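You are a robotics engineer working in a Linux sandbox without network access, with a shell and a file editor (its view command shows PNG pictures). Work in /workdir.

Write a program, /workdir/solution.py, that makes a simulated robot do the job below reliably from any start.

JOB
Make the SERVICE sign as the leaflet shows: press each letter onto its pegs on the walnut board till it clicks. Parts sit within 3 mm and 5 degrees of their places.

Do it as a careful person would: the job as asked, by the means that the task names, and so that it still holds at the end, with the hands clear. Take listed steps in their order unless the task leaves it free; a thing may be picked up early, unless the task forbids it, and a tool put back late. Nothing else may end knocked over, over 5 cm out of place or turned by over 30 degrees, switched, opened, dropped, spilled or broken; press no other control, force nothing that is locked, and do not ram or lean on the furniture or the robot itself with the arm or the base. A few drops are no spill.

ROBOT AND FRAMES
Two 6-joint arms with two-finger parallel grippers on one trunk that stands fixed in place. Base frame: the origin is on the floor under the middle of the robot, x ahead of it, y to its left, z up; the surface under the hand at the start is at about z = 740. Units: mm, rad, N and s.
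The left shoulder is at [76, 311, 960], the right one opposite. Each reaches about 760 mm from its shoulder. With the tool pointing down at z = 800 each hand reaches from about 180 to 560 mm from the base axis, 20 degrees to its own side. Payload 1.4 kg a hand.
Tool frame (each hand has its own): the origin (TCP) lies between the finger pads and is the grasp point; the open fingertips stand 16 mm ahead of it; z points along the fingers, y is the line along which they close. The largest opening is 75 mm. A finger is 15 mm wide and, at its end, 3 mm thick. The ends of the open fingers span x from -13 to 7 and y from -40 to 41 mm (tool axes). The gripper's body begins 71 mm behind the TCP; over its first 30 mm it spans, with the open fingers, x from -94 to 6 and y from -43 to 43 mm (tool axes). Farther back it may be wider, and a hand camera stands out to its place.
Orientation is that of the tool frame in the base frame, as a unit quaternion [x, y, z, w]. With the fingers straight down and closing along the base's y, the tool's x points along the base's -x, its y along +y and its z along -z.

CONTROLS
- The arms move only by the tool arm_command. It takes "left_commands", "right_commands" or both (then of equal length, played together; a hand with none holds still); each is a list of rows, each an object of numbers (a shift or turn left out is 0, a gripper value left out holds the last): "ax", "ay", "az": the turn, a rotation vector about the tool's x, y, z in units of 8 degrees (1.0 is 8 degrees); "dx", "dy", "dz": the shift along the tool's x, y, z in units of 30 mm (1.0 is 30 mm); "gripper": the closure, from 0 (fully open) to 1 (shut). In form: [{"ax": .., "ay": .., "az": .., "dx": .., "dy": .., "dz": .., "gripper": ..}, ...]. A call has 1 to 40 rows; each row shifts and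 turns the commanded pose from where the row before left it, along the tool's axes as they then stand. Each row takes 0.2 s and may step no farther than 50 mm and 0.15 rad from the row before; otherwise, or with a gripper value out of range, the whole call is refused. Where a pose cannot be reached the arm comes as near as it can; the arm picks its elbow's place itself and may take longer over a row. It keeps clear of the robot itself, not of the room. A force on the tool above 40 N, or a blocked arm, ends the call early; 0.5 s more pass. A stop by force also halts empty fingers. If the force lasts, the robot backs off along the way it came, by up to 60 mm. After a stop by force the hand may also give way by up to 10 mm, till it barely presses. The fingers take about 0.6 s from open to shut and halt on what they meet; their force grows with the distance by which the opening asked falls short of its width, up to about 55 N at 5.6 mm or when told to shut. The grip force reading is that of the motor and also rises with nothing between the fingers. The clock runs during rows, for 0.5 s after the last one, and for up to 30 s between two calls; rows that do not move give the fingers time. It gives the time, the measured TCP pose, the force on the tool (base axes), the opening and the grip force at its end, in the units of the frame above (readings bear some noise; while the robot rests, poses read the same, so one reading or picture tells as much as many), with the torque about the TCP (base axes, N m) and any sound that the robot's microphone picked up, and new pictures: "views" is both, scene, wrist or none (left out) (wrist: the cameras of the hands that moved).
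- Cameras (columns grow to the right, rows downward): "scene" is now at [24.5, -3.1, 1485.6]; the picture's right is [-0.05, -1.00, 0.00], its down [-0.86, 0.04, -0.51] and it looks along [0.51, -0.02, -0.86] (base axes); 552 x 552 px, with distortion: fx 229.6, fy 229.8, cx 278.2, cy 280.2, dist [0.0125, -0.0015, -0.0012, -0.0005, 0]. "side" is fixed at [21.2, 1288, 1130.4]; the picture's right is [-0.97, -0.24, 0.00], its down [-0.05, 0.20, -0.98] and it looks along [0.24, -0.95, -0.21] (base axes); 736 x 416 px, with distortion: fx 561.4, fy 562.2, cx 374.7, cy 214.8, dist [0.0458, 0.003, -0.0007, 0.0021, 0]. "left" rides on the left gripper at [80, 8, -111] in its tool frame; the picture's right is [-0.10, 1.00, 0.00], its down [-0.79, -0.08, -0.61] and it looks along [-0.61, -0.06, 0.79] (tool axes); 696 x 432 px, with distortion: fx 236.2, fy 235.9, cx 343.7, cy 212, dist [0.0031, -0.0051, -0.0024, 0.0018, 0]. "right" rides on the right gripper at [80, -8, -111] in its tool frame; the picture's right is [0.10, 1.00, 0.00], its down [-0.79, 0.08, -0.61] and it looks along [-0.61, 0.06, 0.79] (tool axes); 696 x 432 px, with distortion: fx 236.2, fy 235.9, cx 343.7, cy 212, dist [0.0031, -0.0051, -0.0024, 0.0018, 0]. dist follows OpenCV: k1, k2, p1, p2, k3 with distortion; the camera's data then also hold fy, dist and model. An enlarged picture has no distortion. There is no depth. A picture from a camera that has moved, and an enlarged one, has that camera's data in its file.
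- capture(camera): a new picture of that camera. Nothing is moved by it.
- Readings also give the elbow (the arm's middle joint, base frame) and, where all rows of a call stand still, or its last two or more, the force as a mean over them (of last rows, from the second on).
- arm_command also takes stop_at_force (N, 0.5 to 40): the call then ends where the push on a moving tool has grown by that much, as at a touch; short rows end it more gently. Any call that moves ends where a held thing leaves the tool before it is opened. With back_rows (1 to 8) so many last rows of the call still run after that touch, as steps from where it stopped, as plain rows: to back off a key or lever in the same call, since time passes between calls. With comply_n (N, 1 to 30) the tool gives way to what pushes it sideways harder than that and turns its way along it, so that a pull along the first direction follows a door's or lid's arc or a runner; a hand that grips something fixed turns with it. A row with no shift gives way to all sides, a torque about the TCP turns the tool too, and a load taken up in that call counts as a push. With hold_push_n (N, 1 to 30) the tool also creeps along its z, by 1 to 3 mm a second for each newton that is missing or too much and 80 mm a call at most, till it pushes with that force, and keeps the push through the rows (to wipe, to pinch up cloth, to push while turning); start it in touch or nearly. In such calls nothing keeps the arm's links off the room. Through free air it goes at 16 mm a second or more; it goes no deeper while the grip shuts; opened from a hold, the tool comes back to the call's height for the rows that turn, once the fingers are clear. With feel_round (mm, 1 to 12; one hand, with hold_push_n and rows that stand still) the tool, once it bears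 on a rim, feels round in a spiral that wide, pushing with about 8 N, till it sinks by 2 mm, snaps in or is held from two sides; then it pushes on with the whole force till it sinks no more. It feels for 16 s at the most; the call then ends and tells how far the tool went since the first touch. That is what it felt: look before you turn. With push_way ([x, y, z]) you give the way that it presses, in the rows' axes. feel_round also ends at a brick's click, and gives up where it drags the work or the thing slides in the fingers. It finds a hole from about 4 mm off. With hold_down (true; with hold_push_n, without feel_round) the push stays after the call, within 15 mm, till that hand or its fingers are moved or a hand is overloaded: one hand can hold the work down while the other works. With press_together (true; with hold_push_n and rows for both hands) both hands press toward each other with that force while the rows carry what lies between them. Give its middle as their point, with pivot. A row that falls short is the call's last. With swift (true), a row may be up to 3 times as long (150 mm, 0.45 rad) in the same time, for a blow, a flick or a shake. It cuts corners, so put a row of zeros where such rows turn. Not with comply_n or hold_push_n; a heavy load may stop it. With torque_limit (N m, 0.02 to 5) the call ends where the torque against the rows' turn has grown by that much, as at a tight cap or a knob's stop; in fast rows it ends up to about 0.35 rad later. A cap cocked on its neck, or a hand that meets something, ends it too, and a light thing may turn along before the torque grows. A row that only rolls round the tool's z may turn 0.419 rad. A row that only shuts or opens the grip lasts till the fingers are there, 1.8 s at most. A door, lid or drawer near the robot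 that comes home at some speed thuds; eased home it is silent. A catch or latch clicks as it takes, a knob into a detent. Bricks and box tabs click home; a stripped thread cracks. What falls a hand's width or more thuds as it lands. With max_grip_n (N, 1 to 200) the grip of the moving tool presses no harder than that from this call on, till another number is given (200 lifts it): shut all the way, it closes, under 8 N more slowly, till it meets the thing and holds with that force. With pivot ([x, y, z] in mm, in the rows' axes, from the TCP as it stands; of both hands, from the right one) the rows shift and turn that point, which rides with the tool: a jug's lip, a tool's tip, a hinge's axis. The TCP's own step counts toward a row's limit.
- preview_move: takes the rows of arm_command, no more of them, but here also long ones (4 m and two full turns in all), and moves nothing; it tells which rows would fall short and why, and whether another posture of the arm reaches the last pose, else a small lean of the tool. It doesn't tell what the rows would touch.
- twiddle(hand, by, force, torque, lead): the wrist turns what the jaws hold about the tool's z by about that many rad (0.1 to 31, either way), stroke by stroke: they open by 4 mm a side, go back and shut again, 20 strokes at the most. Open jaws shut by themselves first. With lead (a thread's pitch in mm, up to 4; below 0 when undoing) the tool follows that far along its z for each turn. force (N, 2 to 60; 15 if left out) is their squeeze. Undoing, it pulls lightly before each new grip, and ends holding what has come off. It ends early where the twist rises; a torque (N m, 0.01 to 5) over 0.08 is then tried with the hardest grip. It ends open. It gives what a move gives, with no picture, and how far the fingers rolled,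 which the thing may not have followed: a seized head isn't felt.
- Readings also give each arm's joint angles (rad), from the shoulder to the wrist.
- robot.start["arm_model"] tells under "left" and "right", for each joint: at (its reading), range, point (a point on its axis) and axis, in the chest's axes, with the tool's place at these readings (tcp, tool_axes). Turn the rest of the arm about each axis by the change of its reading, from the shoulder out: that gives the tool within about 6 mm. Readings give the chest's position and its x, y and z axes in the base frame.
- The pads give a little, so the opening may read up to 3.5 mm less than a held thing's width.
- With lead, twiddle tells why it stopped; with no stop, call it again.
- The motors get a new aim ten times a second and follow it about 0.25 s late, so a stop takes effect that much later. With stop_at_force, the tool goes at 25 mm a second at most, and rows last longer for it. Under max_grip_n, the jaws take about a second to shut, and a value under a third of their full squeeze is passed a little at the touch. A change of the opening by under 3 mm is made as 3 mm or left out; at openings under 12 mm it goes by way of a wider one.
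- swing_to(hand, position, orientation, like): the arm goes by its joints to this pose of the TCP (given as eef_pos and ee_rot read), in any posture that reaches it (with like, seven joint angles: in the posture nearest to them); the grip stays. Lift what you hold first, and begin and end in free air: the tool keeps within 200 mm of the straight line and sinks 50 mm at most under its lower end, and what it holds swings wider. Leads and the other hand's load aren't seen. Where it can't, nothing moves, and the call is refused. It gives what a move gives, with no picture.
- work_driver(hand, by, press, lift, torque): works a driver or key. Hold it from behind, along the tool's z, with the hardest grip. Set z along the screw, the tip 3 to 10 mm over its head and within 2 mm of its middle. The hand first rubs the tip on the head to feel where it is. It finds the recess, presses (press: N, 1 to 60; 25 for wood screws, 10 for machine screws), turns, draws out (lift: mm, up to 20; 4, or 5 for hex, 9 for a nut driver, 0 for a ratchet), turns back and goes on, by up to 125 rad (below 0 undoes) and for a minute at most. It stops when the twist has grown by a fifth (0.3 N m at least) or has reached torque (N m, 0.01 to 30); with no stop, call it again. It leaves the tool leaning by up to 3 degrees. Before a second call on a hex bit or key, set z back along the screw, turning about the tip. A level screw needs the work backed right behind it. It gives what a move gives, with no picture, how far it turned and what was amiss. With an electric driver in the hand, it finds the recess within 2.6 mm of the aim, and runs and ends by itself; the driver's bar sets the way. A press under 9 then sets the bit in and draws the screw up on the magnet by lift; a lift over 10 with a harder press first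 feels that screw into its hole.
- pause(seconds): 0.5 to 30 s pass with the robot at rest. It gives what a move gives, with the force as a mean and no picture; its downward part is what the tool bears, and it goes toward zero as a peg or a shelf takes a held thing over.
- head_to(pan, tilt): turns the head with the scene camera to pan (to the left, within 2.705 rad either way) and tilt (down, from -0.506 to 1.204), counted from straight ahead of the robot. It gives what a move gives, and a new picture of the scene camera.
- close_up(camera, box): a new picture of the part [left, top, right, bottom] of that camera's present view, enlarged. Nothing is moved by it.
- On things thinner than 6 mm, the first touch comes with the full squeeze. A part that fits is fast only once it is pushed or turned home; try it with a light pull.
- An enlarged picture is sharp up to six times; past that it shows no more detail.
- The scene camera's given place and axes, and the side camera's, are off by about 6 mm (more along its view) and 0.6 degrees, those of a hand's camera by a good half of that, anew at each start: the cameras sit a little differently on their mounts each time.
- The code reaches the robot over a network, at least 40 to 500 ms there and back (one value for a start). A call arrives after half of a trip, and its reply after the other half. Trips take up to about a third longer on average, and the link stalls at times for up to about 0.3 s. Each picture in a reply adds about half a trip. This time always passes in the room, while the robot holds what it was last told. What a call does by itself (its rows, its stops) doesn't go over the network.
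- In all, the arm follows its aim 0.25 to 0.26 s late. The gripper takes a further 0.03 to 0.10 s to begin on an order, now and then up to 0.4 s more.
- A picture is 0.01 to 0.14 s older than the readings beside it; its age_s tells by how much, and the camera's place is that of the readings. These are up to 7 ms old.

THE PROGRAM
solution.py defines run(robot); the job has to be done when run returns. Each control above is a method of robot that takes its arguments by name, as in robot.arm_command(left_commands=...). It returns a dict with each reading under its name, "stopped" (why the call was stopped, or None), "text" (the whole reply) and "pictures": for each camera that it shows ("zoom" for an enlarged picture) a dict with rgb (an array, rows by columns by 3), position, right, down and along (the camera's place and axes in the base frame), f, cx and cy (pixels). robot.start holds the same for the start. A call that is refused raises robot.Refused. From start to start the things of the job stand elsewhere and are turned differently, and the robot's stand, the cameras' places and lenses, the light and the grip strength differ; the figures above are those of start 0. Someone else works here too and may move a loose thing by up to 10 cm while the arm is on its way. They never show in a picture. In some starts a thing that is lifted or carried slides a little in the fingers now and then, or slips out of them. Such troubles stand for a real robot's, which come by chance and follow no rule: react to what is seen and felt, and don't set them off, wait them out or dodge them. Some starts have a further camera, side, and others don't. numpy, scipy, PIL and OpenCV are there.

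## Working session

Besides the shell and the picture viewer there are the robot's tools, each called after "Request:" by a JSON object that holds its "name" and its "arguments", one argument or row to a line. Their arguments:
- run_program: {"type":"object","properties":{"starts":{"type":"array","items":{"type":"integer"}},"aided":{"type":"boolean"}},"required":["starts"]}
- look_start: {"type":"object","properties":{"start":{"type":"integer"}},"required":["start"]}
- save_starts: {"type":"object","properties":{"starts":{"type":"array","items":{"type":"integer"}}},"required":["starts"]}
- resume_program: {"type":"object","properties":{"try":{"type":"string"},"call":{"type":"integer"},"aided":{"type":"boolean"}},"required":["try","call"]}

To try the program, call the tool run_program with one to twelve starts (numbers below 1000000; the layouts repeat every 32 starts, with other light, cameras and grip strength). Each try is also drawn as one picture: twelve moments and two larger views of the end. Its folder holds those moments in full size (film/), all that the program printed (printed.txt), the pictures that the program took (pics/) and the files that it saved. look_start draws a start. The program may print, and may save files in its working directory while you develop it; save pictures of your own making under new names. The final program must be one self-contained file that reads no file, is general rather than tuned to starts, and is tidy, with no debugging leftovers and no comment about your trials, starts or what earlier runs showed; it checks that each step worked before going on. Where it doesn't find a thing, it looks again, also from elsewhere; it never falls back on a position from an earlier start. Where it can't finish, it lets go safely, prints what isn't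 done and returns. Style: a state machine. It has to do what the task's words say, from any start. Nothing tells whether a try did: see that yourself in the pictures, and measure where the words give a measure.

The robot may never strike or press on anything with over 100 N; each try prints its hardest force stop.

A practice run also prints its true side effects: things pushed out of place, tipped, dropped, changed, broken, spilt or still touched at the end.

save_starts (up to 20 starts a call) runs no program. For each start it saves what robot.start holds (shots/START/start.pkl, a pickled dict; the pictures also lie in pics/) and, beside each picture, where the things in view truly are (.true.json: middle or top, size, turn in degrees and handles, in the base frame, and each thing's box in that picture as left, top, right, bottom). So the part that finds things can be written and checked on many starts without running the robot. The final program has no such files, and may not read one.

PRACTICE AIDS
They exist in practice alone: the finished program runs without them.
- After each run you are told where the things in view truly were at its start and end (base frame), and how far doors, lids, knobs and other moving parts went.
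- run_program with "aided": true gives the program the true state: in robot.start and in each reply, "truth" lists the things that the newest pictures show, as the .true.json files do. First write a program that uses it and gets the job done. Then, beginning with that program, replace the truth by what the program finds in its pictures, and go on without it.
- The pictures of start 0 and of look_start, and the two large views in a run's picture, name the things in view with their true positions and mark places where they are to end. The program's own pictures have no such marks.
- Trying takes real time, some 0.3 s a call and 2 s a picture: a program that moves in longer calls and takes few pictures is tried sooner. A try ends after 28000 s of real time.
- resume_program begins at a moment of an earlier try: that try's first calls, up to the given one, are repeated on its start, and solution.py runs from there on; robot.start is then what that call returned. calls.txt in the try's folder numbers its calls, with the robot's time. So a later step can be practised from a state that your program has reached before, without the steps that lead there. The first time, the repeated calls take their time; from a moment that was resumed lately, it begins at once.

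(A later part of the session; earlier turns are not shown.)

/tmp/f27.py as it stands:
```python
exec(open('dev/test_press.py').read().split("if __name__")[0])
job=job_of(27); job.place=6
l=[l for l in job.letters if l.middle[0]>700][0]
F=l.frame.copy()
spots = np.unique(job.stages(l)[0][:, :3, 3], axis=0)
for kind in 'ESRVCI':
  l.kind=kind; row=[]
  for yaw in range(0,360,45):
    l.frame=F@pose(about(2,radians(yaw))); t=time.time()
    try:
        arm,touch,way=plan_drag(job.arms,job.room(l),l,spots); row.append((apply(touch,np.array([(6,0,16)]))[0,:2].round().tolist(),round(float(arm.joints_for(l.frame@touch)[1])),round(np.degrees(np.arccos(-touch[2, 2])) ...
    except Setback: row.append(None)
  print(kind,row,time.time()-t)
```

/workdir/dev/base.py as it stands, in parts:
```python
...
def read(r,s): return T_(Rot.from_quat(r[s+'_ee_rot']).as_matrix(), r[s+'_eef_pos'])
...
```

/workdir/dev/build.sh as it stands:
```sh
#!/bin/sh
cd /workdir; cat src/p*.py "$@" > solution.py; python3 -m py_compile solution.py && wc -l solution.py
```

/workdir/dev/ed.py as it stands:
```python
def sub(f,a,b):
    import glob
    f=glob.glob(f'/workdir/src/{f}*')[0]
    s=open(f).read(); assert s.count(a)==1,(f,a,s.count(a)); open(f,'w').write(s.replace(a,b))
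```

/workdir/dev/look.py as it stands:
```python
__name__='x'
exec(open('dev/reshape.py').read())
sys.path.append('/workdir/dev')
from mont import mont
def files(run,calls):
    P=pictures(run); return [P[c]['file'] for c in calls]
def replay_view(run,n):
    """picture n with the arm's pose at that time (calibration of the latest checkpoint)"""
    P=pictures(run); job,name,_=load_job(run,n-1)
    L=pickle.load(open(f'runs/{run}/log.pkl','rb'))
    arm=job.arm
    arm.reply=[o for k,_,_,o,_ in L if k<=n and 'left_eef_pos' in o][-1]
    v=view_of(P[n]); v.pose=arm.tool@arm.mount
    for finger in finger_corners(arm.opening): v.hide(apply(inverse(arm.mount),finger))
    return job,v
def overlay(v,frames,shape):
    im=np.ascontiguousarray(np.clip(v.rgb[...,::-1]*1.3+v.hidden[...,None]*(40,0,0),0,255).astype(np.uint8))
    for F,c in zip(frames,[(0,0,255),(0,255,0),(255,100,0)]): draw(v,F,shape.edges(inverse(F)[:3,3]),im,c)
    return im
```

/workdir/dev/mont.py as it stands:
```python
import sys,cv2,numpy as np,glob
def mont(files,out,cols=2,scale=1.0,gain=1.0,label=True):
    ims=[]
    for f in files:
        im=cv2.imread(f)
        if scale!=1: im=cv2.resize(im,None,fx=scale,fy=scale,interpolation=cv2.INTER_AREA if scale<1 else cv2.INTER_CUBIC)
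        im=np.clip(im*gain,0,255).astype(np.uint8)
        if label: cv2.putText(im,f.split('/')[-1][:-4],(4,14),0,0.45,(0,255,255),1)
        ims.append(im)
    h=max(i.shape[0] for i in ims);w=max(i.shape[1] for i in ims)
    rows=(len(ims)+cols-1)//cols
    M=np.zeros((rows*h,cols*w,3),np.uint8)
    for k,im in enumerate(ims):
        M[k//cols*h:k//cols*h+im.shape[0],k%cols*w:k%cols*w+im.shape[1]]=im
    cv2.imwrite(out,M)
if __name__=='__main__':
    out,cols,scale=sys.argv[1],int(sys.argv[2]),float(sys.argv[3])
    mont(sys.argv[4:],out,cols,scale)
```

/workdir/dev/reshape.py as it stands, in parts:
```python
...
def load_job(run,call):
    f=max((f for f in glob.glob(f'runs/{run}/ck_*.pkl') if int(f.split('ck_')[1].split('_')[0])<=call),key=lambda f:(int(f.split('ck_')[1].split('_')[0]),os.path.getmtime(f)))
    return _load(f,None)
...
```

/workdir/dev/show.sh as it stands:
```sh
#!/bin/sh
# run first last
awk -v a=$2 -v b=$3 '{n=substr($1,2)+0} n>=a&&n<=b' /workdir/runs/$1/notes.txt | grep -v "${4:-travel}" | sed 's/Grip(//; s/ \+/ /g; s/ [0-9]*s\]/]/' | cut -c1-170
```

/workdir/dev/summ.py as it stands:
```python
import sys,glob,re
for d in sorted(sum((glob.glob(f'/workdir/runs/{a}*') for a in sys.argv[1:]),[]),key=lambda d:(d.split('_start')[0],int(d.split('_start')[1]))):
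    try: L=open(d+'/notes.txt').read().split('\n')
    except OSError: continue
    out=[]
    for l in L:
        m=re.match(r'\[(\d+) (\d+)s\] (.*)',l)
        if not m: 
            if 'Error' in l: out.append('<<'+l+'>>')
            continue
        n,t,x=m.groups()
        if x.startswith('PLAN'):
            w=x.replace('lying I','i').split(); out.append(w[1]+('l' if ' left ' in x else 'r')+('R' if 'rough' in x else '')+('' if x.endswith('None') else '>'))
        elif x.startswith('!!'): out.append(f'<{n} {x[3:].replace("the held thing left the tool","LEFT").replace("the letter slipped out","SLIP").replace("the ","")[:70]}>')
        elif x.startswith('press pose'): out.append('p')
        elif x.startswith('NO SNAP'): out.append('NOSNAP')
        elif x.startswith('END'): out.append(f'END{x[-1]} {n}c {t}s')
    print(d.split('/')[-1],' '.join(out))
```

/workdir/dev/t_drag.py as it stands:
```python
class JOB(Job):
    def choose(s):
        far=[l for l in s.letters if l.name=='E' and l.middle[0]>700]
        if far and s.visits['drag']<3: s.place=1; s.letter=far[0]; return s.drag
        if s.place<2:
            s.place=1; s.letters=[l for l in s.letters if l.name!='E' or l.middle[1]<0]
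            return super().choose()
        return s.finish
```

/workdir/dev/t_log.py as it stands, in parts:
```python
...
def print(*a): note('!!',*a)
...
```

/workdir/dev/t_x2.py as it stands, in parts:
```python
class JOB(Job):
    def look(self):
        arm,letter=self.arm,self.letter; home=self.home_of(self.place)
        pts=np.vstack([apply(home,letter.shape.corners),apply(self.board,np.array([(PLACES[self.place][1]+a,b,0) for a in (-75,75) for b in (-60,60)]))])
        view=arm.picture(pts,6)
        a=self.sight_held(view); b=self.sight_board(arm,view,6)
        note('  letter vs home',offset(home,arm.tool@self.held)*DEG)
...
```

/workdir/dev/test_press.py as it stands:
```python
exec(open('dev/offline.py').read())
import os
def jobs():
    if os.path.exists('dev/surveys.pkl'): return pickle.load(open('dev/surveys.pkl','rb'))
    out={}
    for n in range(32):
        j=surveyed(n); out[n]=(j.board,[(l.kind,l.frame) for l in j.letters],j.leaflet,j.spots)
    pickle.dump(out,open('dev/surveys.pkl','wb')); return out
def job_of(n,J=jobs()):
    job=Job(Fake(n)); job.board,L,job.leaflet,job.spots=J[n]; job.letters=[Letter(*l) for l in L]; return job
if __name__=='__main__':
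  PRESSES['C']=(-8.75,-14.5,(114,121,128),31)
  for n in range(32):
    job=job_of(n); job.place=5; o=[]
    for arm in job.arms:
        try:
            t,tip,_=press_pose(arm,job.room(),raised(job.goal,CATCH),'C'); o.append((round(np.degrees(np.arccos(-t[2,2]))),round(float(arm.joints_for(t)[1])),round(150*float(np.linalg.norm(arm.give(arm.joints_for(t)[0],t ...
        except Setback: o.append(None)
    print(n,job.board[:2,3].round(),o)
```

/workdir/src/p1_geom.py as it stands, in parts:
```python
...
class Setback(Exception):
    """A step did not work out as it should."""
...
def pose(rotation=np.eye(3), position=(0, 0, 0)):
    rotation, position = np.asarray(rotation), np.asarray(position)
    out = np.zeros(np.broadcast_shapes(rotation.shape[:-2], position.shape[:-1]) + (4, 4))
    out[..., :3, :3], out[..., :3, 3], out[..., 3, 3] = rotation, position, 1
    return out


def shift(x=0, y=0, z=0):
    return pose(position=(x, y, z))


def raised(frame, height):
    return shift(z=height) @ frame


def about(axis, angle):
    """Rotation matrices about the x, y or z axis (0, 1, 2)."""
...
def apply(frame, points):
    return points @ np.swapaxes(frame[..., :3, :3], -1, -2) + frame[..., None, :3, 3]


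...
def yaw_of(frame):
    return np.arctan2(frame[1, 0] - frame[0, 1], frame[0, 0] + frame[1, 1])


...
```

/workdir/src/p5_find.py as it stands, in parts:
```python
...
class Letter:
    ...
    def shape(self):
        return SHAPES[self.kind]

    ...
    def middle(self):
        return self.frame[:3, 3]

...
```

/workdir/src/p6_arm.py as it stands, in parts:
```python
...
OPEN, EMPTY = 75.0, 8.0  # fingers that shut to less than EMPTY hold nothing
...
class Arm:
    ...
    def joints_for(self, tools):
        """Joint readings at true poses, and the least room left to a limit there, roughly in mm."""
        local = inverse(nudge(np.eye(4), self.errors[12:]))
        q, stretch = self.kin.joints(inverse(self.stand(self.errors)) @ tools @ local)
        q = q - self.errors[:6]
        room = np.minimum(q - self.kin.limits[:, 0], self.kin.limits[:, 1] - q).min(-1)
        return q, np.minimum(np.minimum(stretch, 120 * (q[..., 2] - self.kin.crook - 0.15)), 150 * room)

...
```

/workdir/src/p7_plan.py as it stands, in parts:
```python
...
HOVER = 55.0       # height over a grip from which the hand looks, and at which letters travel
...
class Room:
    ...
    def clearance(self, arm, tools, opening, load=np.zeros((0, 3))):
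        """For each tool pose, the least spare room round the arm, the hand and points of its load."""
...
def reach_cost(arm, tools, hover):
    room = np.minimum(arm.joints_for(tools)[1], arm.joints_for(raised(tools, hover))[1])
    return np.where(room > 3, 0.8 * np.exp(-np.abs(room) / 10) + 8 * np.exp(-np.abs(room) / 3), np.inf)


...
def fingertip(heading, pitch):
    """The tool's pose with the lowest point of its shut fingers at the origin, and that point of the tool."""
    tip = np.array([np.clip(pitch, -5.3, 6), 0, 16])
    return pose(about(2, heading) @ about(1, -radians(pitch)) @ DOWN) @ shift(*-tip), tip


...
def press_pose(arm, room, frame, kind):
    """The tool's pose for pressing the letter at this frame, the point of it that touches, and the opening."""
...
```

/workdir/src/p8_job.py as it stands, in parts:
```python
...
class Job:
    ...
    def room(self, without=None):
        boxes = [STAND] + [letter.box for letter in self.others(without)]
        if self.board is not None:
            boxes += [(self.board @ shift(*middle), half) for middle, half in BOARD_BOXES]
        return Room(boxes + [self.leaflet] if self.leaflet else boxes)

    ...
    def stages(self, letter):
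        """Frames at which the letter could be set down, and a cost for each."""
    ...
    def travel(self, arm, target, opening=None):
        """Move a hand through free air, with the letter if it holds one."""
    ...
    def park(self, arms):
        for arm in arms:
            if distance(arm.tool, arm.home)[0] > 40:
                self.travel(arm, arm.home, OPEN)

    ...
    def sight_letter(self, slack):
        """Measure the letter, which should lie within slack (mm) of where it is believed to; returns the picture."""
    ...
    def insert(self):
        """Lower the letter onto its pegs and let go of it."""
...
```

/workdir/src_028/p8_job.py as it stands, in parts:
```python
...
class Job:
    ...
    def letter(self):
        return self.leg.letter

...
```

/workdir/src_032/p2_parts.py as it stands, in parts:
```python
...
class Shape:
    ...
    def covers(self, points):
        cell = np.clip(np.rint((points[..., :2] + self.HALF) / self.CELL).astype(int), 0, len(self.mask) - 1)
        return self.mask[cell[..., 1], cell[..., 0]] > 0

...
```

```bash
cd /workdir && cat > /tmp/e4.py <<'EOF'
import sys,re; sys.path.insert(0,'/workdir/dev')
from ed import sub
sub('p7','np.arange(-56, 57, 2.0)).reshape(-1, 3) - (0, 0, 8)','np.arange(-56, 57, 2.0)).reshape(-1, 3) - (0, 0, 7)')
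sub('p7','low[low[:, 2] < 7]','low[low[:, 2] < 5.5]')
sub('p7','(0, 20, 35, 48, 56))','(0, 20, 35, 48, 54, 57.5))')
sub('p7','rays.any(2).all(1) & ~shape.covers(grid)','rays.any(2).all(1) & ~rays[:, :, 0].any(1) & ~shape.covers(grid)')
sub('p7','np.arange(2, 24, 2.0)[:, None]','np.arange(4, 26, 2.0)[:, None]')
EOF
python3 /tmp/e4.py;python3 /tmp/f27.py; dev/build.sh dev/t_log.py dev/t_drag.py
```

```text
E [([2.0, -14.0], 8, 58), ([2.0, 14.0], 10, 58), ([32.0, 30.0], 12, 58), ([-2.0, 12.0], 22, 58), ([6.0, 14.0], 14, 58), ([2.0, 16.0], 10, 58), ([12.0, -14.0], 7, 54), ([2.0, -12.0], 22, 58)] 0.3464653491973877
S [([2.0, -14.0], 8, 58), ([2.0, 14.0], 10, 58), ([8.0, 12.0], 5, 58), ([0.0, 12.0], 22, 58), ([-2.0, 14.0], 8, 58), ([-2.0, -14.0], 10, 58), ([-8.0, -12.0], 5, 58), ([0.0, -12.0], 22, 58)] 0.3338205814361572
R [None, ([-2.0, 10.0], 13, 58), ([0.0, 12.0], 20, 58), ([-2.0, 12.0], 22, 58), ([-2.0, 12.0], 16, 58), ([-2.0, 12.0], 7, 58), ([-4.0, -24.0], 26, 58), ([24.0, -20.0], 14, 58)] 0.32996511459350586
V [None, ([2.0, 18.0], 10, 58), ([0.0, 20.0], 26, 58), ([26.0, 8.0], 20, 58), ([2.0, 24.0], 14, 58), ([0.0, 22.0], 8, 58), ([-20.0, -22.0], 14, 58), None] 0.2798013687133789
C [([-0.0, -12.0], 18, 58), ([-2.0, -0.0], 12, 58), ([0.0, 6.0], 15, 58), ([0.0, 12.0], 22, 58), ([2.0, 10.0], 18, 58), ([0.0, 14.0], 9, 58), ([12.0, -8.0], 13, 58), ([0.0, -12.0], 22, 58)] 0.3639802932739258
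I [None, None, ([16.0, 18.0], 14, 58), ([14.0, 6.0], 18, 58), None, None, ([-16.0, -18.0], 14, 58), ([-14.0, -6.0], 18, 58)] 0.25183939933776855
1874 solution.py
```

Request:
{"name": "run_program", "arguments": {
  "starts": [27,59,91]
}}

```text
start 27: the program ran to its end; ended at 254 s after 131 calls; force stops 0; side effects: none; picture: runs/035_start27/film.png
truly, at the start (base frame, mm): letter s middle [506.0, 264.0, 749.0], turned 1.0 degrees; letter e middle [572.0, 473.0, 749.0], turned -55.0 degrees; letter r middle [337.0, -234.0, 749.0], turned -177.0 degrees; letter v middle [346.0, -528.0, 749.0], turned -143.0 degrees; letter i middle [504.0, 358.0, 747.0], turned -162.0 degrees; letter c middle [383.0, 123.0, 749.0], turned 77.0 degrees; letter e middle [753.0, -476.0, 749.0], turned -53.0 degrees; letter f middle [512.0, -392.0, 749.0], turned -96.0 degrees
truly, at the end (base frame, mm): letter s middle [506.0, 264.0, 749.0], turned 1.0 degrees; letter e middle [572.0, 473.0, 749.0], turned -55.0 degrees; letter r middle [337.0, -234.0, 749.0], turned -177.0 degrees; letter v middle [346.0, -528.0, 749.0], turned -143.0 degrees; letter i middle [504.0, 358.0, 747.0], turned -162.0 degrees; letter c middle [383.0, 123.0, 749.0], turned 77.0 degrees; letter e middle [532.0, 44.0, 772.0], turned -90.0 degrees
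placed 2

start 59: the program ran to its end; ended at 243 s after 141 calls; force stops 0; side effects: none; picture: runs/035_start59/film.png
truly, at the start (base frame, mm): letter s middle [506.0, 264.0, 749.0], turned 1.0 degrees; letter e middle [572.0, 473.0, 749.0], turned -55.0 degrees; letter r middle [337.0, -234.0, 749.0], turned -177.0 degrees; letter v middle [346.0, -528.0, 749.0], turned -143.0 degrees; letter i middle [504.0, 358.0, 747.0], turned -162.0 degrees; letter c middle [383.0, 123.0, 749.0], turned 77.0 degrees; letter e middle [753.0, -476.0, 749.0], turned -53.0 degrees; letter f middle [512.0, -392.0, 749.0], turned -96.0 degrees
truly, at the end (base frame, mm): letter s middle [506.0, 264.0, 749.0], turned 1.0 degrees; letter e middle [572.0, 473.0, 749.0], turned -55.0 degrees; letter r middle [337.0, -234.0, 749.0], turned -177.0 degrees; letter v middle [346.0, -528.0, 749.0], turned -143.0 degrees; letter i middle [504.0, 358.0, 747.0], turned -162.0 degrees; letter c middle [383.0, 123.0, 749.0], turned 77.0 degrees; letter e middle [532.0, 44.0, 772.0], turned -90.0 degrees
placed 2

start 91: the program ran to its end; ended at 172 s after 114 calls; force stops 0; side effects: none; picture: runs/035_start91/film.png
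truly, at the start (base frame, mm): letter s middle [506.0, 264.0, 749.0], turned 1.0 degrees; letter e middle [572.0, 473.0, 749.0], turned -55.0 degrees; letter r middle [337.0, -234.0, 749.0], turned -177.0 degrees; letter v middle [346.0, -528.0, 749.0], turned -143.0 degrees; letter i middle [504.0, 358.0, 747.0], turned -162.0 degrees; letter c middle [383.0, 123.0, 749.0], turned 77.0 degrees; letter e middle [753.0, -476.0, 749.0], turned -53.0 degrees; letter f middle [512.0, -392.0, 749.0], turned -96.0 degrees
truly, at the end (base frame, mm): letter s middle [506.0, 264.0, 749.0], turned 1.0 degrees; letter e middle [572.0, 473.0, 749.0], turned -55.0 degrees; letter r middle [337.0, -234.0, 749.0], turned -177.0 degrees; letter v middle [346.0, -528.0, 749.0], turned -143.0 degrees; letter i middle [504.0, 358.0, 747.0], turned -162.0 degrees; letter c middle [383.0, 123.0, 749.0], turned 77.0 degrees; letter e middle [753.0, -476.0, 749.0], turned -53.0 degrees
placed 1
```

```bash
cd /workdir && python3 dev/summ.py 035 | cut -c1-500; dev/show.sh 035_start27 21 70 "travel\|arch" | head -70; dev/show.sh 035_start91 21 40 "travel\|arch" | head -20
```

```text
035_start27 Er> El p END2 131c 254s
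035_start59 Er> El p END2 141c 243s
035_start91 <22 drag: no hand can get at E> <26 drag: no hand can get at E> <30 drag: no hand can get at E> <34 drag: no hand can get at E> <38 drag: no hand can get at E> <42 drag: no hand can get at E> <46 drag: no hand can get at E> <50 drag: no hand can get at E> <54 drag: no hand can get at E> <58 drag: no hand can get at E> <62 drag: no hand can get at E> <66 drag: no hand can get at E> <70 drag: no hand can get at E> <74 drag: no hand can get at E> <78 drag: no hand can get at E> <82 drag
[21] board 0.84 [ 1.19 0.71 0.69 -0.2 -0.03 -0.1 ]
[21] errors True [ 81.48 -8.89 -109.96] [ 0.06 0.03 -0.08 -0.71 -1.01 -5.59] [ 0.05 1.15 -0.64] [-0.11 -0.13 0.01]
[22] DRAG E [ 756.41 -477.65 759. ] right [[ 2. -14. -7.]] 57.5 [-70.52 -37.77 0. ] 4.411846069099056
[24] letter E 0.92 0.94 [ 2.45 6.95 2.92 0.67 -1.24 0.03]
[31] sink [-1.12 0.27 10.54] [-0.2 0. 1. ]
[32] sink [ 1.26 0.07 11.52] [-1.6 0.9 -0.1]
[33] sink [0.66 0.68 9.13] [ 0.1 -0.5 0.4]
[34] sink [0.17 0.19 5.52] [-2.7 0.4 1.2]
[35] sink [0.77 0. 2.23] [ 1.3 -0.4 -0.2]
[36] sink [ 0.96 -0.09 2.12] [ 2.1 -0.5 0.7]
[37] sink [-0.62 -0.7 2.01] [-3.1 1.1 1. ]
[38] sink [ 0.77 -0.81 2.03] [ 1.8 -1. 0.2]
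[39] sink [ 1.27 -0.1 1.94] [ 1.6 -0.1 1.2]
[40] sink [ 0.67 -0.7 0.63] [-2.5 -0.3 1.9]
[41] drag [2.6 1.41 1.33] [1.6 0.4 1.2]
[42] drag [1.93 1.45 1.43] [3. 0.4 1.3]
[43] drag [1.6 2.12 1.91] [ 3.9 -0.2 -0.2]
[44] drag [1.2 0.43 1.89] [ 4.3 -1.7 -0.1]
[45] drag [ 0.86 -0.02 2.38] [ 4.3 -1.1 0.2]
[46] drag [ 2.27 -0.79 1.79] [-0.6 1. 2.2]
[47] drag [ 0.48 -0.59 2.38] [1.5 0.4 2. ]
[48] drag [1.32 0.59 3.06] [ 2.6 -1.2 1.6]
[49] drag [1.53 0.43 2.57] [1.1 1.5 2. ]
[50] drag [1.87 0.03 2.07] [2.1 0.7 2.8]
[56] survey [535.72 -68.99 760.7 ] [('lying I', [510.0, 358.0, 754.0]), ('C', [387.0, 125.0, 759.0]), ('S', [512.0, 264.0, 759.0]), ('V', [347.0, -526.0, 759.0]), ('L', [
[56] PLAN E [ 677.24 -511.73 759. ] 5.08 right x=0, y=0, degrees=90, width=72, style='tight', gap=9.0) False 52 (array([340., -90.]), 112)
[58] letter E 0.89 0.92 [ 0.37 4. 0.66 0.09 -0.36 0.03]
[60] letter E 0.94 0.96 [ 1.33 0.01 0.1 -0. 0.03 0.03]
[67] sink [ 0.36 -1.55 23.56] [-3.6 0.9 1.5]
[68] sink [-0.83 -0.83 20.56] [-4.9 1. 0. ]
[69] sink [ 0.18 0.46 20.38] [-2.2 0.8 0.8]
[70] sink [ 1.08 0.36 19.18] [-0.1 0.2 0.7]
[21] board 0.86 [ 1.83 0.06 0.05 -0.26 -0.25 -0.16]
[21] errors True [ 79.84 -5.93 -103.92] [ 0.4 0.16 -0.23 -0.81 -1.04 -5.52] [ 6.72 6.86 -0.28] [-0.16 -0.15 0.04]
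[22] !! drag: no hand can get at the E
[26] survey [541.83 -59.64 760.7 ] [('lying I', [512.0, 367.0, 754.0]), ('C', [391.0, 133.0, 759.0]), ('S', [514.0, 274.0, 759.0]), ('V', [358.0, -518.0, 759.0]), ('L', [
[26] !! drag: no hand can get at the E
[30] survey [541.83 -59.64 760.7 ] [('lying I', [512.0, 367.0, 754.0]), ('C', [391.0, 133.0, 759.0]), ('S', [514.0, 274.0, 759.0]), ('V', [358.0, -518.0, 759.0]), ('L', [
[30] !! drag: no hand can get at the E
[34] survey [541.83 -59.64 760.7 ] [('lying I', [512.0, 367.0, 754.0]), ('C', [391.0, 133.0, 759.0]), ('S', [514.0, 274.0, 759.0]), ('V', [358.0, -518.0, 759.0]), ('L', [
[34] !! drag: no hand can get at the E
[38] survey [541.83 -59.64 760.7 ] [('lying I', [512.0, 367.0, 754.0]), ('C', [391.0, 133.0, 759.0]), ('S', [514.0, 274.0, 759.0]), ('V', [358.0, -518.0, 759.0]), ('L', [
[38] !! drag: no hand can get at the E
```

```bash
cd /workdir && cat > /tmp/e5.py <<'EOF'
import sys,re; sys.path.insert(0,'/workdir/dev')
from ed import sub
sub('p7','''def plan_drag(''','''def vantage(arms, room, point):
    """The arm, and the pose of its tool, whose camera best sees a point."""
    options = []
    for arm, back, swing, pitch in product(arms, (0, 30, 60, 100), (0, -0.7, 0.7, -1.4, 1.4), (0, 20, 35, 48)):
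        heading = np.arctan2(*(point - arm.kin.base)[1::-1]) + swing
        tool = pose(about(2, heading), point) @ shift(-back, 0, 75) @ fingertip(0, pitch)[0]
        options.append((reach_cost(arm, tool, 0) + back / 50 + abs(swing) / 3 + pitch / 100, arm, tool))
    for cost, arm, tool in sorted(options, key=lambda option: option[0]):
        if np.isfinite(cost) and room.clearance(arm, tool, OPEN) > 5:
            return arm, tool
    raise Setback('no hand gets near enough to look')


def plan_drag(''')
sub('p8','''        letter = self.letter
        spots = np.unique(self.stages(letter)[0][:, :3, 3], axis=0)
        arm, hook, way = plan_drag(self.arms, self.room(letter), letter, spots)
''','''        letter = self.letter
        self.bring(*vantage(self.arms, self.room(), letter.middle))
        self.sight_letter(24)
        spots = np.unique(self.stages(letter)[0][:, :3, 3], axis=0)
        arm, hook, way = plan_drag(self.arms, self.room(letter), letter, spots)
''')
sub('p8','''        self.arm = arm
        self.park([other for other in self.arms if other is not arm])
        self.travel(arm, raised(letter.frame @ hook, HOVER), OPEN)
        self.sight_letter(24)
''','''        self.bring(arm, raised(letter.frame @ hook, HOVER))
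        self.sight_letter(16)
''')
sub('p8','''    def let_go(self''','''    def bring(self, arm, target):
        """Make this the working hand, and bring it there open, with the other one out of the way."""
        self.arm = arm
        self.park([other for other in self.arms if other is not arm])
        self.travel(arm, target, OPEN)

    def let_go(self''')
sub('p8','''        self.park([other for other in self.arms if other is not arm])
        self.travel(arm, raised(letter.frame @ hold.tool, HOVER), OPEN)
''','''        self.bring(arm, raised(letter.frame @ hold.tool, HOVER))
''')
sub('p8','''        self.arm = min(self.arms, key''','''        arm = min(self.arms, key''')
sub('p8','''        self.park([other for other in self.arms if other is not self.arm])
        self.travel(self.arm, raised(press_pose(self.arm, self.room(), self.goal, self.letter.kind)[0], 35), OPEN)
''','''        self.bring(arm, raised(press_pose(arm, self.room(), self.goal, self.letter.kind)[0], 35))
''')
EOF
python3 /tmp/e5.py; dev/build.sh dev/t_log.py
```

```text
1883 solution.py
```

Request:
{"name": "run_program", "arguments": {
  "starts": [91,123,100,101,102,103,104,105,106,107,108,109]
}}

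```text
start 91: the program ran to its end; ended at 1212 s after 636 calls; force stops 0; side effects: none; picture: runs/036_start91/film.png
truly, at the start (base frame, mm): letter s middle [506.0, 264.0, 749.0], turned 1.0 degrees; letter e middle [572.0, 473.0, 749.0], turned -55.0 degrees; letter r middle [337.0, -234.0, 749.0], turned -177.0 degrees; letter v middle [346.0, -528.0, 749.0], turned -143.0 degrees; letter i middle [504.0, 358.0, 747.0], turned -162.0 degrees; letter c middle [383.0, 123.0, 749.0], turned 77.0 degrees; letter e middle [753.0, -476.0, 749.0], turned -53.0 degrees; letter f middle [512.0, -392.0, 749.0], turned -96.0 degrees
truly, at the end (base frame, mm): letter s middle [532.0, 107.0, 772.0], turned 90.0 degrees; letter e middle [532.0, 44.0, 772.0], turned -90.0 degrees; letter r middle [532.0, -19.0, 772.0], turned -90.0 degrees; letter v middle [532.0, -88.0, 772.0], turned -90.0 degrees; letter i middle [532.0, -139.0, 772.0], turned 89.0 degrees; letter c middle [532.0, -187.0, 772.0], turned -91.0 degrees; letter e middle [753.0, -476.0, 749.0], turned -53.0 degrees
placed 6

start 123: the program ran to its end; ended at 1077 s after 599 calls; force stops 0; side effects: none; picture: runs/036_start123/film.png
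truly, at the start (base frame, mm): letter s middle [506.0, 264.0, 749.0], turned 1.0 degrees; letter e middle [572.0, 473.0, 749.0], turned -55.0 degrees; letter r middle [337.0, -234.0, 749.0], turned -177.0 degrees; letter v middle [346.0, -528.0, 749.0], turned -143.0 degrees; letter i middle [504.0, 358.0, 747.0], turned -162.0 degrees; letter c middle [383.0, 123.0, 749.0], turned 77.0 degrees; letter e middle [753.0, -476.0, 749.0], turned -53.0 degrees; letter f middle [512.0, -392.0, 749.0], turned -96.0 degrees; letter l middle [665.0, 130.0, 749.0], turned -95.0 degrees
truly, at the end (base frame, mm): letter s middle [532.0, 107.0, 772.0], turned 90.0 degrees; letter e middle [532.0, 44.0, 772.0], turned -90.0 degrees; letter r middle [532.0, -19.0, 772.0], turned -90.0 degrees; letter v middle [532.0, -88.0, 772.0], turned -90.0 degrees; letter i middle [532.0, -139.0, 772.0], turned -90.0 degrees; letter c middle [532.0, -187.0, 772.0], turned -90.0 degrees; letter e middle [753.0, -476.0, 749.0], turned -53.0 degrees
placed 6

start 100: the program ran to its end; ended at 882 s after 509 calls; force stops 0; side effects: none; picture: runs/036_start100/film.png
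truly, at the start (base frame, mm): letter s middle [671.0, -67.0, 749.0], turned -16.0 degrees; letter e middle [318.0, -86.0, 749.0], turned 175.0 degrees; letter r middle [652.0, -175.0, 749.0], turned -29.0 degrees; letter v middle [287.0, -505.0, 749.0], turned -55.0 degrees; letter i middle [619.0, 379.0, 747.0], turned -125.0 degrees; letter c middle [495.0, 300.0, 749.0], turned -111.0 degrees; letter e middle [357.0, -337.0, 749.0], turned 144.0 degrees; letter f middle [462.0, -442.0, 749.0], turned -96.0 degrees
truly, at the end (base frame, mm): letter s middle [482.0, 57.0, 772.0], turned 90.0 degrees; letter e middle [482.0, -6.0, 772.0], turned -90.0 degrees; letter r middle [482.0, -69.0, 772.0], turned -90.0 degrees; letter v middle [482.0, -138.0, 772.0], turned -90.0 degrees; letter i middle [482.0, -189.0, 772.0], turned 90.0 degrees; letter c middle [482.0, -237.0, 772.0], turned -89.0 degrees; letter e middle [482.0, -299.0, 772.0], turned -90.0 degrees; letter f middle [462.0, -442.0, 749.0], turned -96.0 degrees
placed 7

start 101: the program ran to its end; ended at 780 s after 574 calls; force stops 0; side effects: none; picture: runs/036_start101/film.png
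truly, at the start (base frame, mm): letter s middle [327.0, 294.0, 749.0], turned 171.0 degrees; letter e middle [334.0, 142.0, 749.0], turned 2.0 degrees; letter r middle [650.0, -101.0, 749.0], turned 118.0 degrees; letter v middle [358.0, -544.0, 749.0], turned -67.0 degrees; letter i middle [549.0, 196.0, 747.0], turned 73.0 degrees; letter c middle [558.0, 309.0, 749.0], turned -25.0 degrees; letter e middle [606.0, -277.0, 749.0], turned -162.0 degrees; letter f middle [462.0, -442.0, 749.0], turned -96.0 degrees; letter l middle [615.0, 80.0, 749.0], turned -95.0 degrees
truly, at the end (base frame, mm): letter s middle [482.0, 57.0, 772.0], turned -90.0 degrees; letter e middle [482.0, -6.0, 772.0], turned -90.0 degrees; letter r middle [482.0, -69.0, 772.0], turned -90.0 degrees; letter v middle [482.0, -138.0, 772.0], turned -90.0 degrees; letter i middle [482.0, -189.0, 772.0], turned 90.0 degrees; letter c middle [482.0, -237.0, 772.0], turned -90.0 degrees; letter e middle [482.0, -299.0, 772.0], turned -90.0 degrees; letter f middle [462.0, -442.0, 749.0], turned -96.0 degrees
placed 7

start 102: the program ran to its end; ended at 803 s after 555 calls; force stops 0; side effects: none; picture: runs/036_start102/film.png
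truly, at the start (base frame, mm): letter s middle [569.0, 280.0, 749.0], turned 44.0 degrees; letter e middle [542.0, 62.0, 749.0], turned 27.0 degrees; letter r middle [582.0, -209.0, 749.0], turned -100.0 degrees; letter v middle [254.0, -7.0, 749.0], turned -18.0 degrees; letter i middle [289.0, 248.0, 747.0], turned 150.0 degrees; letter c middle [542.0, 405.0, 749.0], turned 41.0 degrees; letter e middle [454.0, -452.0, 749.0], turned -27.0 degrees; letter f middle [412.0, -342.0, 749.0], turned -96.0 degrees; letter l middle [565.0, 180.0, 749.0], turned -95.0 degrees
truly, at the end (base frame, mm): letter s middle [432.0, 157.0, 772.0], turned 90.0 degrees; letter e middle [432.0, -199.0, 772.0], turned -89.0 degrees; letter r middle [432.0, 31.0, 772.0], turned -90.0 degrees; letter v middle [432.0, -38.0, 772.0], turned -90.0 degrees; letter i middle [432.0, -89.0, 772.0], turned -90.0 degrees; letter c middle [432.0, -137.0, 772.0], turned -90.0 degrees; letter e middle [432.0, 94.0, 772.0], turned -90.0 degrees; letter f middle [412.0, -342.0, 749.0], turned -96.0 degrees
placed 7

start 103: the program ran to its end; ended at 683 s after 477 calls; force stops 0; side effects: none; picture: runs/036_start103/film.png
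truly, at the start (base frame, mm): letter s middle [386.0, 380.0, 749.0], turned 152.0 degrees; letter e middle [583.0, 134.0, 749.0], turned 102.0 degrees; letter r middle [561.0, -198.0, 749.0], turned 27.0 degrees; letter v middle [307.0, -464.0, 749.0], turned -77.0 degrees; letter i middle [647.0, 291.0, 747.0], turned -86.0 degrees; letter c middle [302.0, 495.0, 749.0], turned 92.0 degrees; letter e middle [644.0, -331.0, 749.0], turned -3.0 degrees; letter f middle [412.0, -292.0, 749.0], turned -96.0 degrees; letter l middle [565.0, 230.0, 749.0], turned -95.0 degrees
truly, at the end (base frame, mm): letter s middle [432.0, 207.0, 772.0], turned 90.0 degrees; letter e middle [432.0, 144.0, 772.0], turned -90.0 degrees; letter r middle [432.0, 81.0, 772.0], turned -90.0 degrees; letter v middle [432.0, 12.0, 772.0], turned -90.0 degrees; letter i middle [432.0, -39.0, 772.0], turned 91.0 degrees; letter c middle [432.0, -87.0, 772.0], turned -90.0 degrees; letter e middle [432.0, -149.0, 772.0], turned -90.0 degrees
placed 7

start 104: the program ran to its end; ended at 718 s after 491 calls; force stops 0; side effects: none; picture: runs/036_start104/film.png
truly, at the start (base frame, mm): letter s middle [553.0, 176.0, 749.0], turned 26.0 degrees; letter e middle [256.0, 104.0, 749.0], turned 68.0 degrees; letter r middle [607.0, -335.0, 749.0], turned -155.0 degrees; letter v middle [316.0, -527.0, 749.0], turned -177.0 degrees; letter i middle [284.0, -29.0, 747.0], turned 149.0 degrees; letter c middle [374.0, 317.0, 749.0], turned 157.0 degrees; letter e middle [535.0, -531.0, 749.0], turned -102.0 degrees; letter f middle [412.0, -442.0, 749.0], turned -96.0 degrees; letter l middle [565.0, 80.0, 749.0], turned -95.0 degrees
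truly, at the end (base frame, mm): letter s middle [432.0, 57.0, 772.0], turned 90.0 degrees; letter e middle [432.0, -299.0, 772.0], turned -90.0 degrees; letter r middle [432.0, -69.0, 772.0], turned -90.0 degrees; letter v middle [432.0, -138.0, 772.0], turned -91.0 degrees; letter i middle [432.0, -189.0, 772.0], turned -90.0 degrees; letter c middle [432.0, -237.0, 772.0], turned -91.0 degrees; letter e middle [432.0, -6.0, 772.0], turned -90.0 degrees; letter f middle [412.0, -442.0, 749.0], turned -96.0 degrees
placed 7

start 105: the program ran to its end; ended at 747 s after 477 calls; force stops 0; side effects: none; picture: runs/036_start105/film.png
truly, at the start (base frame, mm): letter s middle [308.0, 207.0, 749.0], turned -164.0 degrees; letter e middle [490.0, 352.0, 749.0], turned -168.0 degrees; letter r middle [280.0, -235.0, 749.0], turned -103.0 degrees; letter v middle [517.0, -503.0, 749.0], turned -99.0 degrees; letter i middle [432.0, 254.0, 747.0], turned -15.0 degrees; letter c middle [334.0, 430.0, 749.0], turned 82.0 degrees; letter e middle [577.0, -309.0, 749.0], turned -158.0 degrees; letter f middle [412.0, -392.0, 749.0], turned -96.0 degrees; letter l middle [565.0, 130.0, 749.0], turned -95.0 degrees
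truly, at the end (base frame, mm): letter s middle [432.0, 107.0, 772.0], turned -90.0 degrees; letter e middle [432.0, 44.0, 772.0], turned -90.0 degrees; letter r middle [432.0, -19.0, 772.0], turned -90.0 degrees; letter v middle [432.0, -88.0, 772.0], turned -89.0 degrees; letter i middle [432.0, -139.0, 772.0], turned 90.0 degrees; letter c middle [432.0, -187.0, 772.0], turned -91.0 degrees; letter e middle [432.0, -249.0, 772.0], turned -90.0 degrees; letter f middle [412.0, -392.0, 749.0], turned -96.0 degrees
placed 7

start 106: the program ran to its end; ended at 813 s after 512 calls; force stops 0; side effects: none; picture: runs/036_start106/film.png
truly, at the start (base frame, mm): letter s middle [601.0, -7.0, 749.0], turned 25.0 degrees; letter e middle [530.0, 449.0, 749.0], turned 168.0 degrees; letter r middle [322.0, -115.0, 749.0], turned -39.0 degrees; letter v middle [616.0, -274.0, 749.0], turned -173.0 degrees; letter i middle [310.0, 193.0, 747.0], turned -64.0 degrees; letter c middle [443.0, 354.0, 749.0], turned -111.0 degrees; letter e middle [597.0, -122.0, 749.0], turned -28.0 degrees; letter f middle [412.0, -292.0, 749.0], turned -96.0 degrees; letter l middle [565.0, 230.0, 749.0], turned -95.0 degrees
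truly, at the end (base frame, mm): letter s middle [432.0, 207.0, 772.0], turned 90.0 degrees; letter e middle [432.0, 144.0, 772.0], turned -90.0 degrees; letter r middle [432.0, 81.0, 772.0], turned -90.0 degrees; letter v middle [432.0, 12.0, 772.0], turned -90.0 degrees; letter i middle [432.0, -39.0, 772.0], turned 90.0 degrees; letter c middle [432.0, -87.0, 772.0], turned -90.0 degrees; letter e middle [432.0, -149.0, 772.0], turned -90.0 degrees
placed 7

start 107: the program ran to its end; ended at 725 s after 523 calls; force stops 0; side effects: none; picture: runs/036_start107/film.png
truly, at the start (base frame, mm): letter s middle [495.0, 241.0, 749.0], turned -132.0 degrees; letter e middle [594.0, -91.0, 749.0], turned -167.0 degrees; letter r middle [584.0, -258.0, 749.0], turned 47.0 degrees; letter v middle [374.0, -534.0, 749.0], turned 49.0 degrees; letter i middle [383.0, 390.0, 747.0], turned -63.0 degrees; letter c middle [302.0, 70.0, 749.0], turned -7.0 degrees; letter e middle [666.0, -416.0, 749.0], turned 108.0 degrees; letter f middle [412.0, -442.0, 749.0], turned -96.0 degrees
truly, at the end (base frame, mm): letter s middle [432.0, 57.0, 772.0], turned -90.0 degrees; letter e middle [432.0, -299.0, 772.0], turned -90.0 degrees; letter r middle [432.0, -69.0, 772.0], turned -90.0 degrees; letter v middle [432.0, -138.0, 772.0], turned -90.0 degrees; letter i middle [432.0, -189.0, 772.0], turned 90.0 degrees; letter c middle [432.0, -237.0, 772.0], turned -90.0 degrees; letter e middle [432.0, -6.0, 772.0], turned -90.0 degrees; letter f middle [412.0, -442.0, 749.0], turned -96.0 degrees
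placed 7

start 108: the program ran to its end; ended at 981 s after 658 calls; force stops 0; side effects: none; picture: runs/036_start108/film.png
truly, at the start (base frame, mm): letter s middle [530.0, 183.0, 749.0], turned 107.0 degrees; letter e middle [328.0, 191.0, 749.0], turned 20.0 degrees; letter r middle [559.0, -101.0, 749.0], turned -96.0 degrees; letter v middle [555.0, -595.0, 749.0], turned -90.0 degrees; letter i middle [341.0, 30.0, 747.0], turned 0.0 degrees; letter c middle [230.0, 207.0, 749.0], turned 100.0 degrees; letter e middle [557.0, -191.0, 749.0], turned 98.0 degrees; letter f middle [412.0, -442.0, 749.0], turned -96.0 degrees; letter l middle [565.0, 80.0, 749.0], turned -95.0 degrees
truly, at the end (base frame, mm): letter s middle [432.0, 57.0, 772.0], turned 90.0 degrees; letter e middle [432.0, -6.0, 772.0], turned -90.0 degrees; letter r middle [432.0, -69.0, 772.0], turned -90.0 degrees; letter v middle [432.0, -138.0, 772.0], turned -89.0 degrees; letter i middle [432.0, -189.0, 772.0], turned 90.0 degrees; letter c middle [432.0, -237.0, 772.0], turned -90.0 degrees; letter e middle [432.0, -299.0, 772.0], turned -90.0 degrees; letter f middle [412.0, -442.0, 749.0], turned -96.0 degrees
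placed 7

start 109: the program ran to its end; ended at 726 s after 531 calls; force stops 0; side effects: none; picture: runs/036_start109/film.png
truly, at the start (base frame, mm): letter s middle [258.0, 10.0, 749.0], turned 79.0 degrees; letter e middle [545.0, 186.0, 749.0], turned -150.0 degrees; letter r middle [574.0, -288.0, 749.0], turned -69.0 degrees; letter v middle [595.0, -413.0, 749.0], turned -7.0 degrees; letter i middle [490.0, 293.0, 747.0], turned -60.0 degrees; letter c middle [352.0, 225.0, 749.0], turned -9.0 degrees; letter e middle [636.0, -587.0, 749.0], turned 136.0 degrees; letter f middle [412.0, -442.0, 749.0], turned -96.0 degrees
truly, at the end (base frame, mm): letter s middle [432.0, 57.0, 772.0], turned 90.0 degrees; letter e middle [432.0, -6.0, 772.0], turned -90.0 degrees; letter r middle [432.0, -69.0, 772.0], turned -90.0 degrees; letter v middle [432.0, -138.0, 772.0], turned -89.0 degrees; letter i middle [432.0, -189.0, 772.0], turned 90.0 degrees; letter c middle [432.0, -237.0, 772.0], turned -90.0 degrees; letter e middle [432.0, -299.0, 772.0], turned -90.0 degrees; letter f middle [412.0, -442.0, 749.0], turned -96.0 degrees
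placed 7
```

```bash
cd /workdir && python3 dev/summ.py 036 | cut -c1-330; grep -A4 "PLAN E" runs/036_start91/notes.txt | tail -3 | cut -c1-200; grep -B3 -m2 "no hand" runs/036_start{91,123}/notes.txt | cut -c1-200
```

```text
036_start91 Sl p El p Rr p p p p Vr p il> il Il> Ir p Cl> Cr p <470 drag: no hand can get at E> <477 drag: no hand can get at E> <484 drag: no hand can get at E> <491 drag: no hand can get at E> <498 drag: no hand can get at E> <505 drag: no hand can get at E> <512 drag: no hand can get at E> <519 drag: no hand can get at E> <52
036_start100 SrR> <35 grasp: fingers did not close on S> SrR> Sl <74 approach: S is not where it was> Sl p El p Rr> Rr p Vr p il> il Il> Ir p Cl> Cr p Er p END7 509c 881s
036_start101 Sl p Er p Rr> Rr p Vr <203 align: right arm: it fell short> <212 set_down: V does not get down to table> Vr p il> il Il> Ir p Cl> Cr p Er> <499 grasp: fingers do not get down beside E> Er> Er p END7 574c 780s
036_start102 Sl <34 grasp: left arm: SLIP> Sl p Er <85 approach: E is not where it was> Er p Rr p Vr p il> <252 set_down: left arm: SLIP> il> il Il p Cl> Cr p El> <460 grasp: left arm: SLIP> El> Er <506 grasp: right arm: SLIP> Er p END7 555c 803s
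036_start103 Sl p El> El p Rr p Vr p il> il Il p Cl> Cr p Er> Er p END7 477c 682s
036_start104 Sl p Er p Rr> Rr p p Vr p il> il Il> Ir p Cl> Cr p Er> Er p END7 491c 718s
036_start105 Sl p El p Rr p Vr p il> <214 set_down: lying I does not get down to table> il> il Il> Ir p Cl> Cr p Er <412 approach: E is not where it was> Er <429 grasp: right arm: SLIP> Er p END7 477c 746s
036_start106 Sl> Sl p El p Rl p Vr> VrR> Vr p il> il Il p Cl p Er> Er p END7 512c 813s
036_start107 Sl p Er> El p Rr> Rr p p Vr> Vr p il Il> Ir p Cr p Er> Er p END7 523c 724s
036_start108 Sl p El> <81 set_down: left arm: SLIP> El> El <125 align: left arm: SLIP> El p Rr p p Vr> Vr <291 grasp: right arm: SLIP> Vr p il> il Il> Ir p Cl> <493 set_down: left arm: SLIP> Cr p Er> <560 set_down: right arm: SLIP> Er> <580 set_down: right arm: SLIP> Er> Er p END7 658c 980s
036_start109 Sl p El p Rr p p p Vr> Vr p il> il Il> Ir <338 approach: I is not where it was> Ir p Cl> Cr p Er> Er p END7 531c 726s
036_start123 Sl p El p Rr p Vr p il> il Il> Ir p Cl> Cr p <416 drag: no hand can get at E> <424 drag: no hand can get at E> <432 drag: no hand can get at E> <440 drag: no hand can get at E> <447 drag: no hand can get at E> <455 drag: no hand can get at E> <463 drag: no hand can get at E> <470 drag: no hand can get at E> <478 dra
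[59 123s] travel left [573.67 482.2  815.09] 16
[61 128s] letter E 0.97 0.92 [-9.38  5.42  3.71  1.69  1.07 -0.05]
[64 132s] letter E 0.97 0.92 [-0.98 -1.2  -1.86  0.23  0.4   0.13]
runs/036_start91/notes.txt-[468 762s]    arch (0, 0, 12) 1.5
runs/036_start91/notes.txt-[468 762s] travel right [ 701.18 -450.27  849.16] 15
runs/036_start91/notes.txt-[470 767s] letter E 0.99 0.95 [ 3.83  0.31  1.82  0.76 -0.58  0.23]
runs/036_start91/notes.txt:[470 767s] !! drag: no hand can get at the E
--
runs/036_start91/notes.txt-[475 776s]    arch (0, 0, 0) 63.9
runs/036_start91/notes.txt-[475 776s] travel right [ 701.17 -450.27  849.16] 28
runs/036_start91/notes.txt-[477 786s] letter E 1.0 0.95 [ 1.4   1.96  0.24  0.22 -0.26  0.42]
runs/036_start91/notes.txt:[477 786s] !! drag: no hand can get at the E
--
runs/036_start123/notes.txt-[414 645s]    arch (0, 0, 12) 1.5
runs/036_start123/notes.txt-[414 645s] travel right [ 690.94 -464.61  849.16] 15
runs/036_start123/notes.txt-[416 650s] letter E 0.99 0.94 [ 2.91  2.95  2.48  0.78 -0.71  0.43]
runs/036_start123/notes.txt:[416 650s] !! drag: no hand can get at the E
--
runs/036_start123/notes.txt-[422 660s]    arch (0, 0, 0) 63.8
runs/036_start123/notes.txt-[422 660s] travel right [ 690.95 -464.62  849.16] 27
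runs/036_start123/notes.txt-[424 669s] letter E 1.0 0.95 [ 0.45  3.76 -0.81  0.06 -0.21  0.41]
runs/036_start123/notes.txt:[424 669s] !! drag: no hand can get at the E
```

```bash
cd /workdir && sed -n 1,60p dev/look.py | grep -n "def " ; grep -A22 "def load_job" dev/look.py; ls runs/036_start91 | grep "ck_4[67]"; ls runs/036_start123 | grep "ck_4[01]"
```

```text
5:def files(run,calls):
7:def replay_view(run,n):
16:def overlay(v,frames,shape):
ck_467_inspect.pkl
ck_468_choose.pkl
ck_468_drag.pkl
ck_46_inspect.pkl
ck_470_recover.pkl
ck_470_survey.pkl
ck_475_choose.pkl
ck_475_drag.pkl
ck_477_recover.pkl
ck_477_survey.pkl
ck_47_press.pkl
ck_400_press.pkl
ck_413_inspect.pkl
ck_414_choose.pkl
ck_414_drag.pkl
ck_416_recover.pkl
ck_416_survey.pkl
ck_41_insert.pkl
```

```bash
cd /workdir && cat dev/look.py | head -50; grep -rn "def load_job" dev | head
```

```text
__name__='x'
exec(open('dev/reshape.py').read())
sys.path.append('/workdir/dev')
from mont import mont
def files(run,calls):
    P=pictures(run); return [P[c]['file'] for c in calls]
def replay_view(run,n):
    """picture n with the arm's pose at that time (calibration of the latest checkpoint)"""
    P=pictures(run); job,name,_=load_job(run,n-1)
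    L=pickle.load(open(f'runs/{run}/log.pkl','rb'))
    arm=job.arm
    arm.reply=[o for k,_,_,o,_ in L if k<=n and 'left_eef_pos' in o][-1]
    v=view_of(P[n]); v.pose=arm.tool@arm.mount
    for finger in finger_corners(arm.opening): v.hide(apply(inverse(arm.mount),finger))
    return job,v
def overlay(v,frames,shape):
    im=np.ascontiguousarray(np.clip(v.rgb[...,::-1]*1.3+v.hidden[...,None]*(40,0,0),0,255).astype(np.uint8))
    for F,c in zip(frames,[(0,0,255),(0,255,0),(255,100,0)]): draw(v,F,shape.edges(inverse(F)[:3,3]),im,c)
    return im
dev/reshape.py:5:def load_job(run,call):
```

```bash
cd /workdir && cat > /tmp/g.py <<'EOF'
exec(open('dev/look.py').read())
for run,c in (('036_start91',470),('036_start123',416),('035_start27',22),('035_start59',22)):
    job,name,_=load_job(run,c); l=job.letter or [l for l in job.letters if l.middle[0]>700][0]; arm=job.arms[1]
    print(run,name,l.middle,np.degrees(yaw_of(l.frame)),np.degrees(arm.errors[:6]),arm.errors[6:9],np.degrees(arm.errors[9:12]),arm.errors[12:15])
    for pitch in (54,57.5,60):
        out=l.middle-arm.kin.base
        T=pose(position=apply(l.frame,np.array([(2,-14,-7.)]))[0])@fingertip(np.arctan2(out[1],out[0]),pitch)[0]
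        print(pitch,arm.joints_for(T),arm.joints_for(raised(T,55))[1],job.room(l).clearance(arm,T,0))
EOF
python3 /tmp/g.py
```

```text
036_start91 survey [ 768.38 -468.17  759.  ] -52.828362077401025 [ 0.21  1.47 -0.81 -0.78 -1.19 -5.84] [5.62 7.72 3.08] [-0.1  -0.67  0.01] [-0.21 -0.53 -0.09]
54 (array([-0.27,  1.6 ,  0.25,  0.35, -0.01,  0.08]), np.float64(-16.308702057183748)) -16.308702057183748 10.0
57.5 (array([-0.27,  1.44,  0.62,  0.08, -0.01,  0.08]), np.float64(8.704928266533273)) 9.345759132145474 1.0254434495292344
60 (array([-0.27,  1.4 ,  0.75, -0.05, -0.01,  0.08]), np.float64(15.623257997147732)) 17.209009414530613 -6.0403625519527395
036_start123 survey [ 759.12 -482.56  759.  ] -53.33103917309807 [-0.3   1.3  -0.16 -1.04 -1.25 -5.84] [-0.83 -0.76  3.72] [-0.08 -0.76 -0.03] [0.49 0.3  0.15]
54 (array([-0.27,  1.6 ,  0.24,  0.35,  0.  ,  0.09]), np.float64(-17.67486892866799)) -17.67486892866799 10.0
57.5 (array([-0.27,  1.43,  0.64,  0.06,  0.  ,  0.09]), np.float64(10.088671487033423)) 10.75812221615081 1.0254434495292344
60 (array([-0.27,  1.39,  0.76, -0.06,  0.  ,  0.09]), np.float64(17.02062935198302)) 18.638902992261706 -6.0403625519527395
035_start27 drag [ 756.41 -477.65  759.  ] -53.51727884741721 [ 0.06  0.03 -0.08 -0.71 -1.01 -5.59] [ 0.05  1.15 -0.64] [-0.11 -0.13  0.01] [-0.73  0.57  0.67]
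54 (array([-0.28,  1.5 ,  0.45,  0.26, -0.01,  0.09]), np.float64(2.858262030824335)) 1.1985058372797208 10.0
57.5 (array([-0.28,  1.4 ,  0.7 ,  0.05, -0.01,  0.09]), np.float64(13.710491034230529)) 13.677668060848703 1.0254434495292344
60 (array([-0.28,  1.37,  0.81, -0.07, -0.01,  0.09]), np.float64(20.832161780688637)) 21.738136300795986 -6.0403625519527395
035_start59 drag [ 752.17 -481.37  759.  ] -53.81166432207087 [-0.25 -0.12  0.16 -0.86 -1.03 -5.56] [-3.56  0.69 -1.15] [-0.11 -0.15 -0.03] [0.06 0.07 0.43]
54 (array([-0.27,  1.51,  0.42,  0.28, -0.  ,  0.09]), np.float64(2.2713724469075487)) -3.6291286616143923 10.0
57.5 (array([-0.27,  1.41,  0.69,  0.06, -0.  ,  0.09]), np.float64(13.162361510128392)) 13.057005822289 1.0254434495292344
60 (array([-0.27,  1.37,  0.8 , -0.06, -0.  ,  0.09]), np.float64(20.31464480635583)) 21.143753825506337 -6.0403625519527395
```

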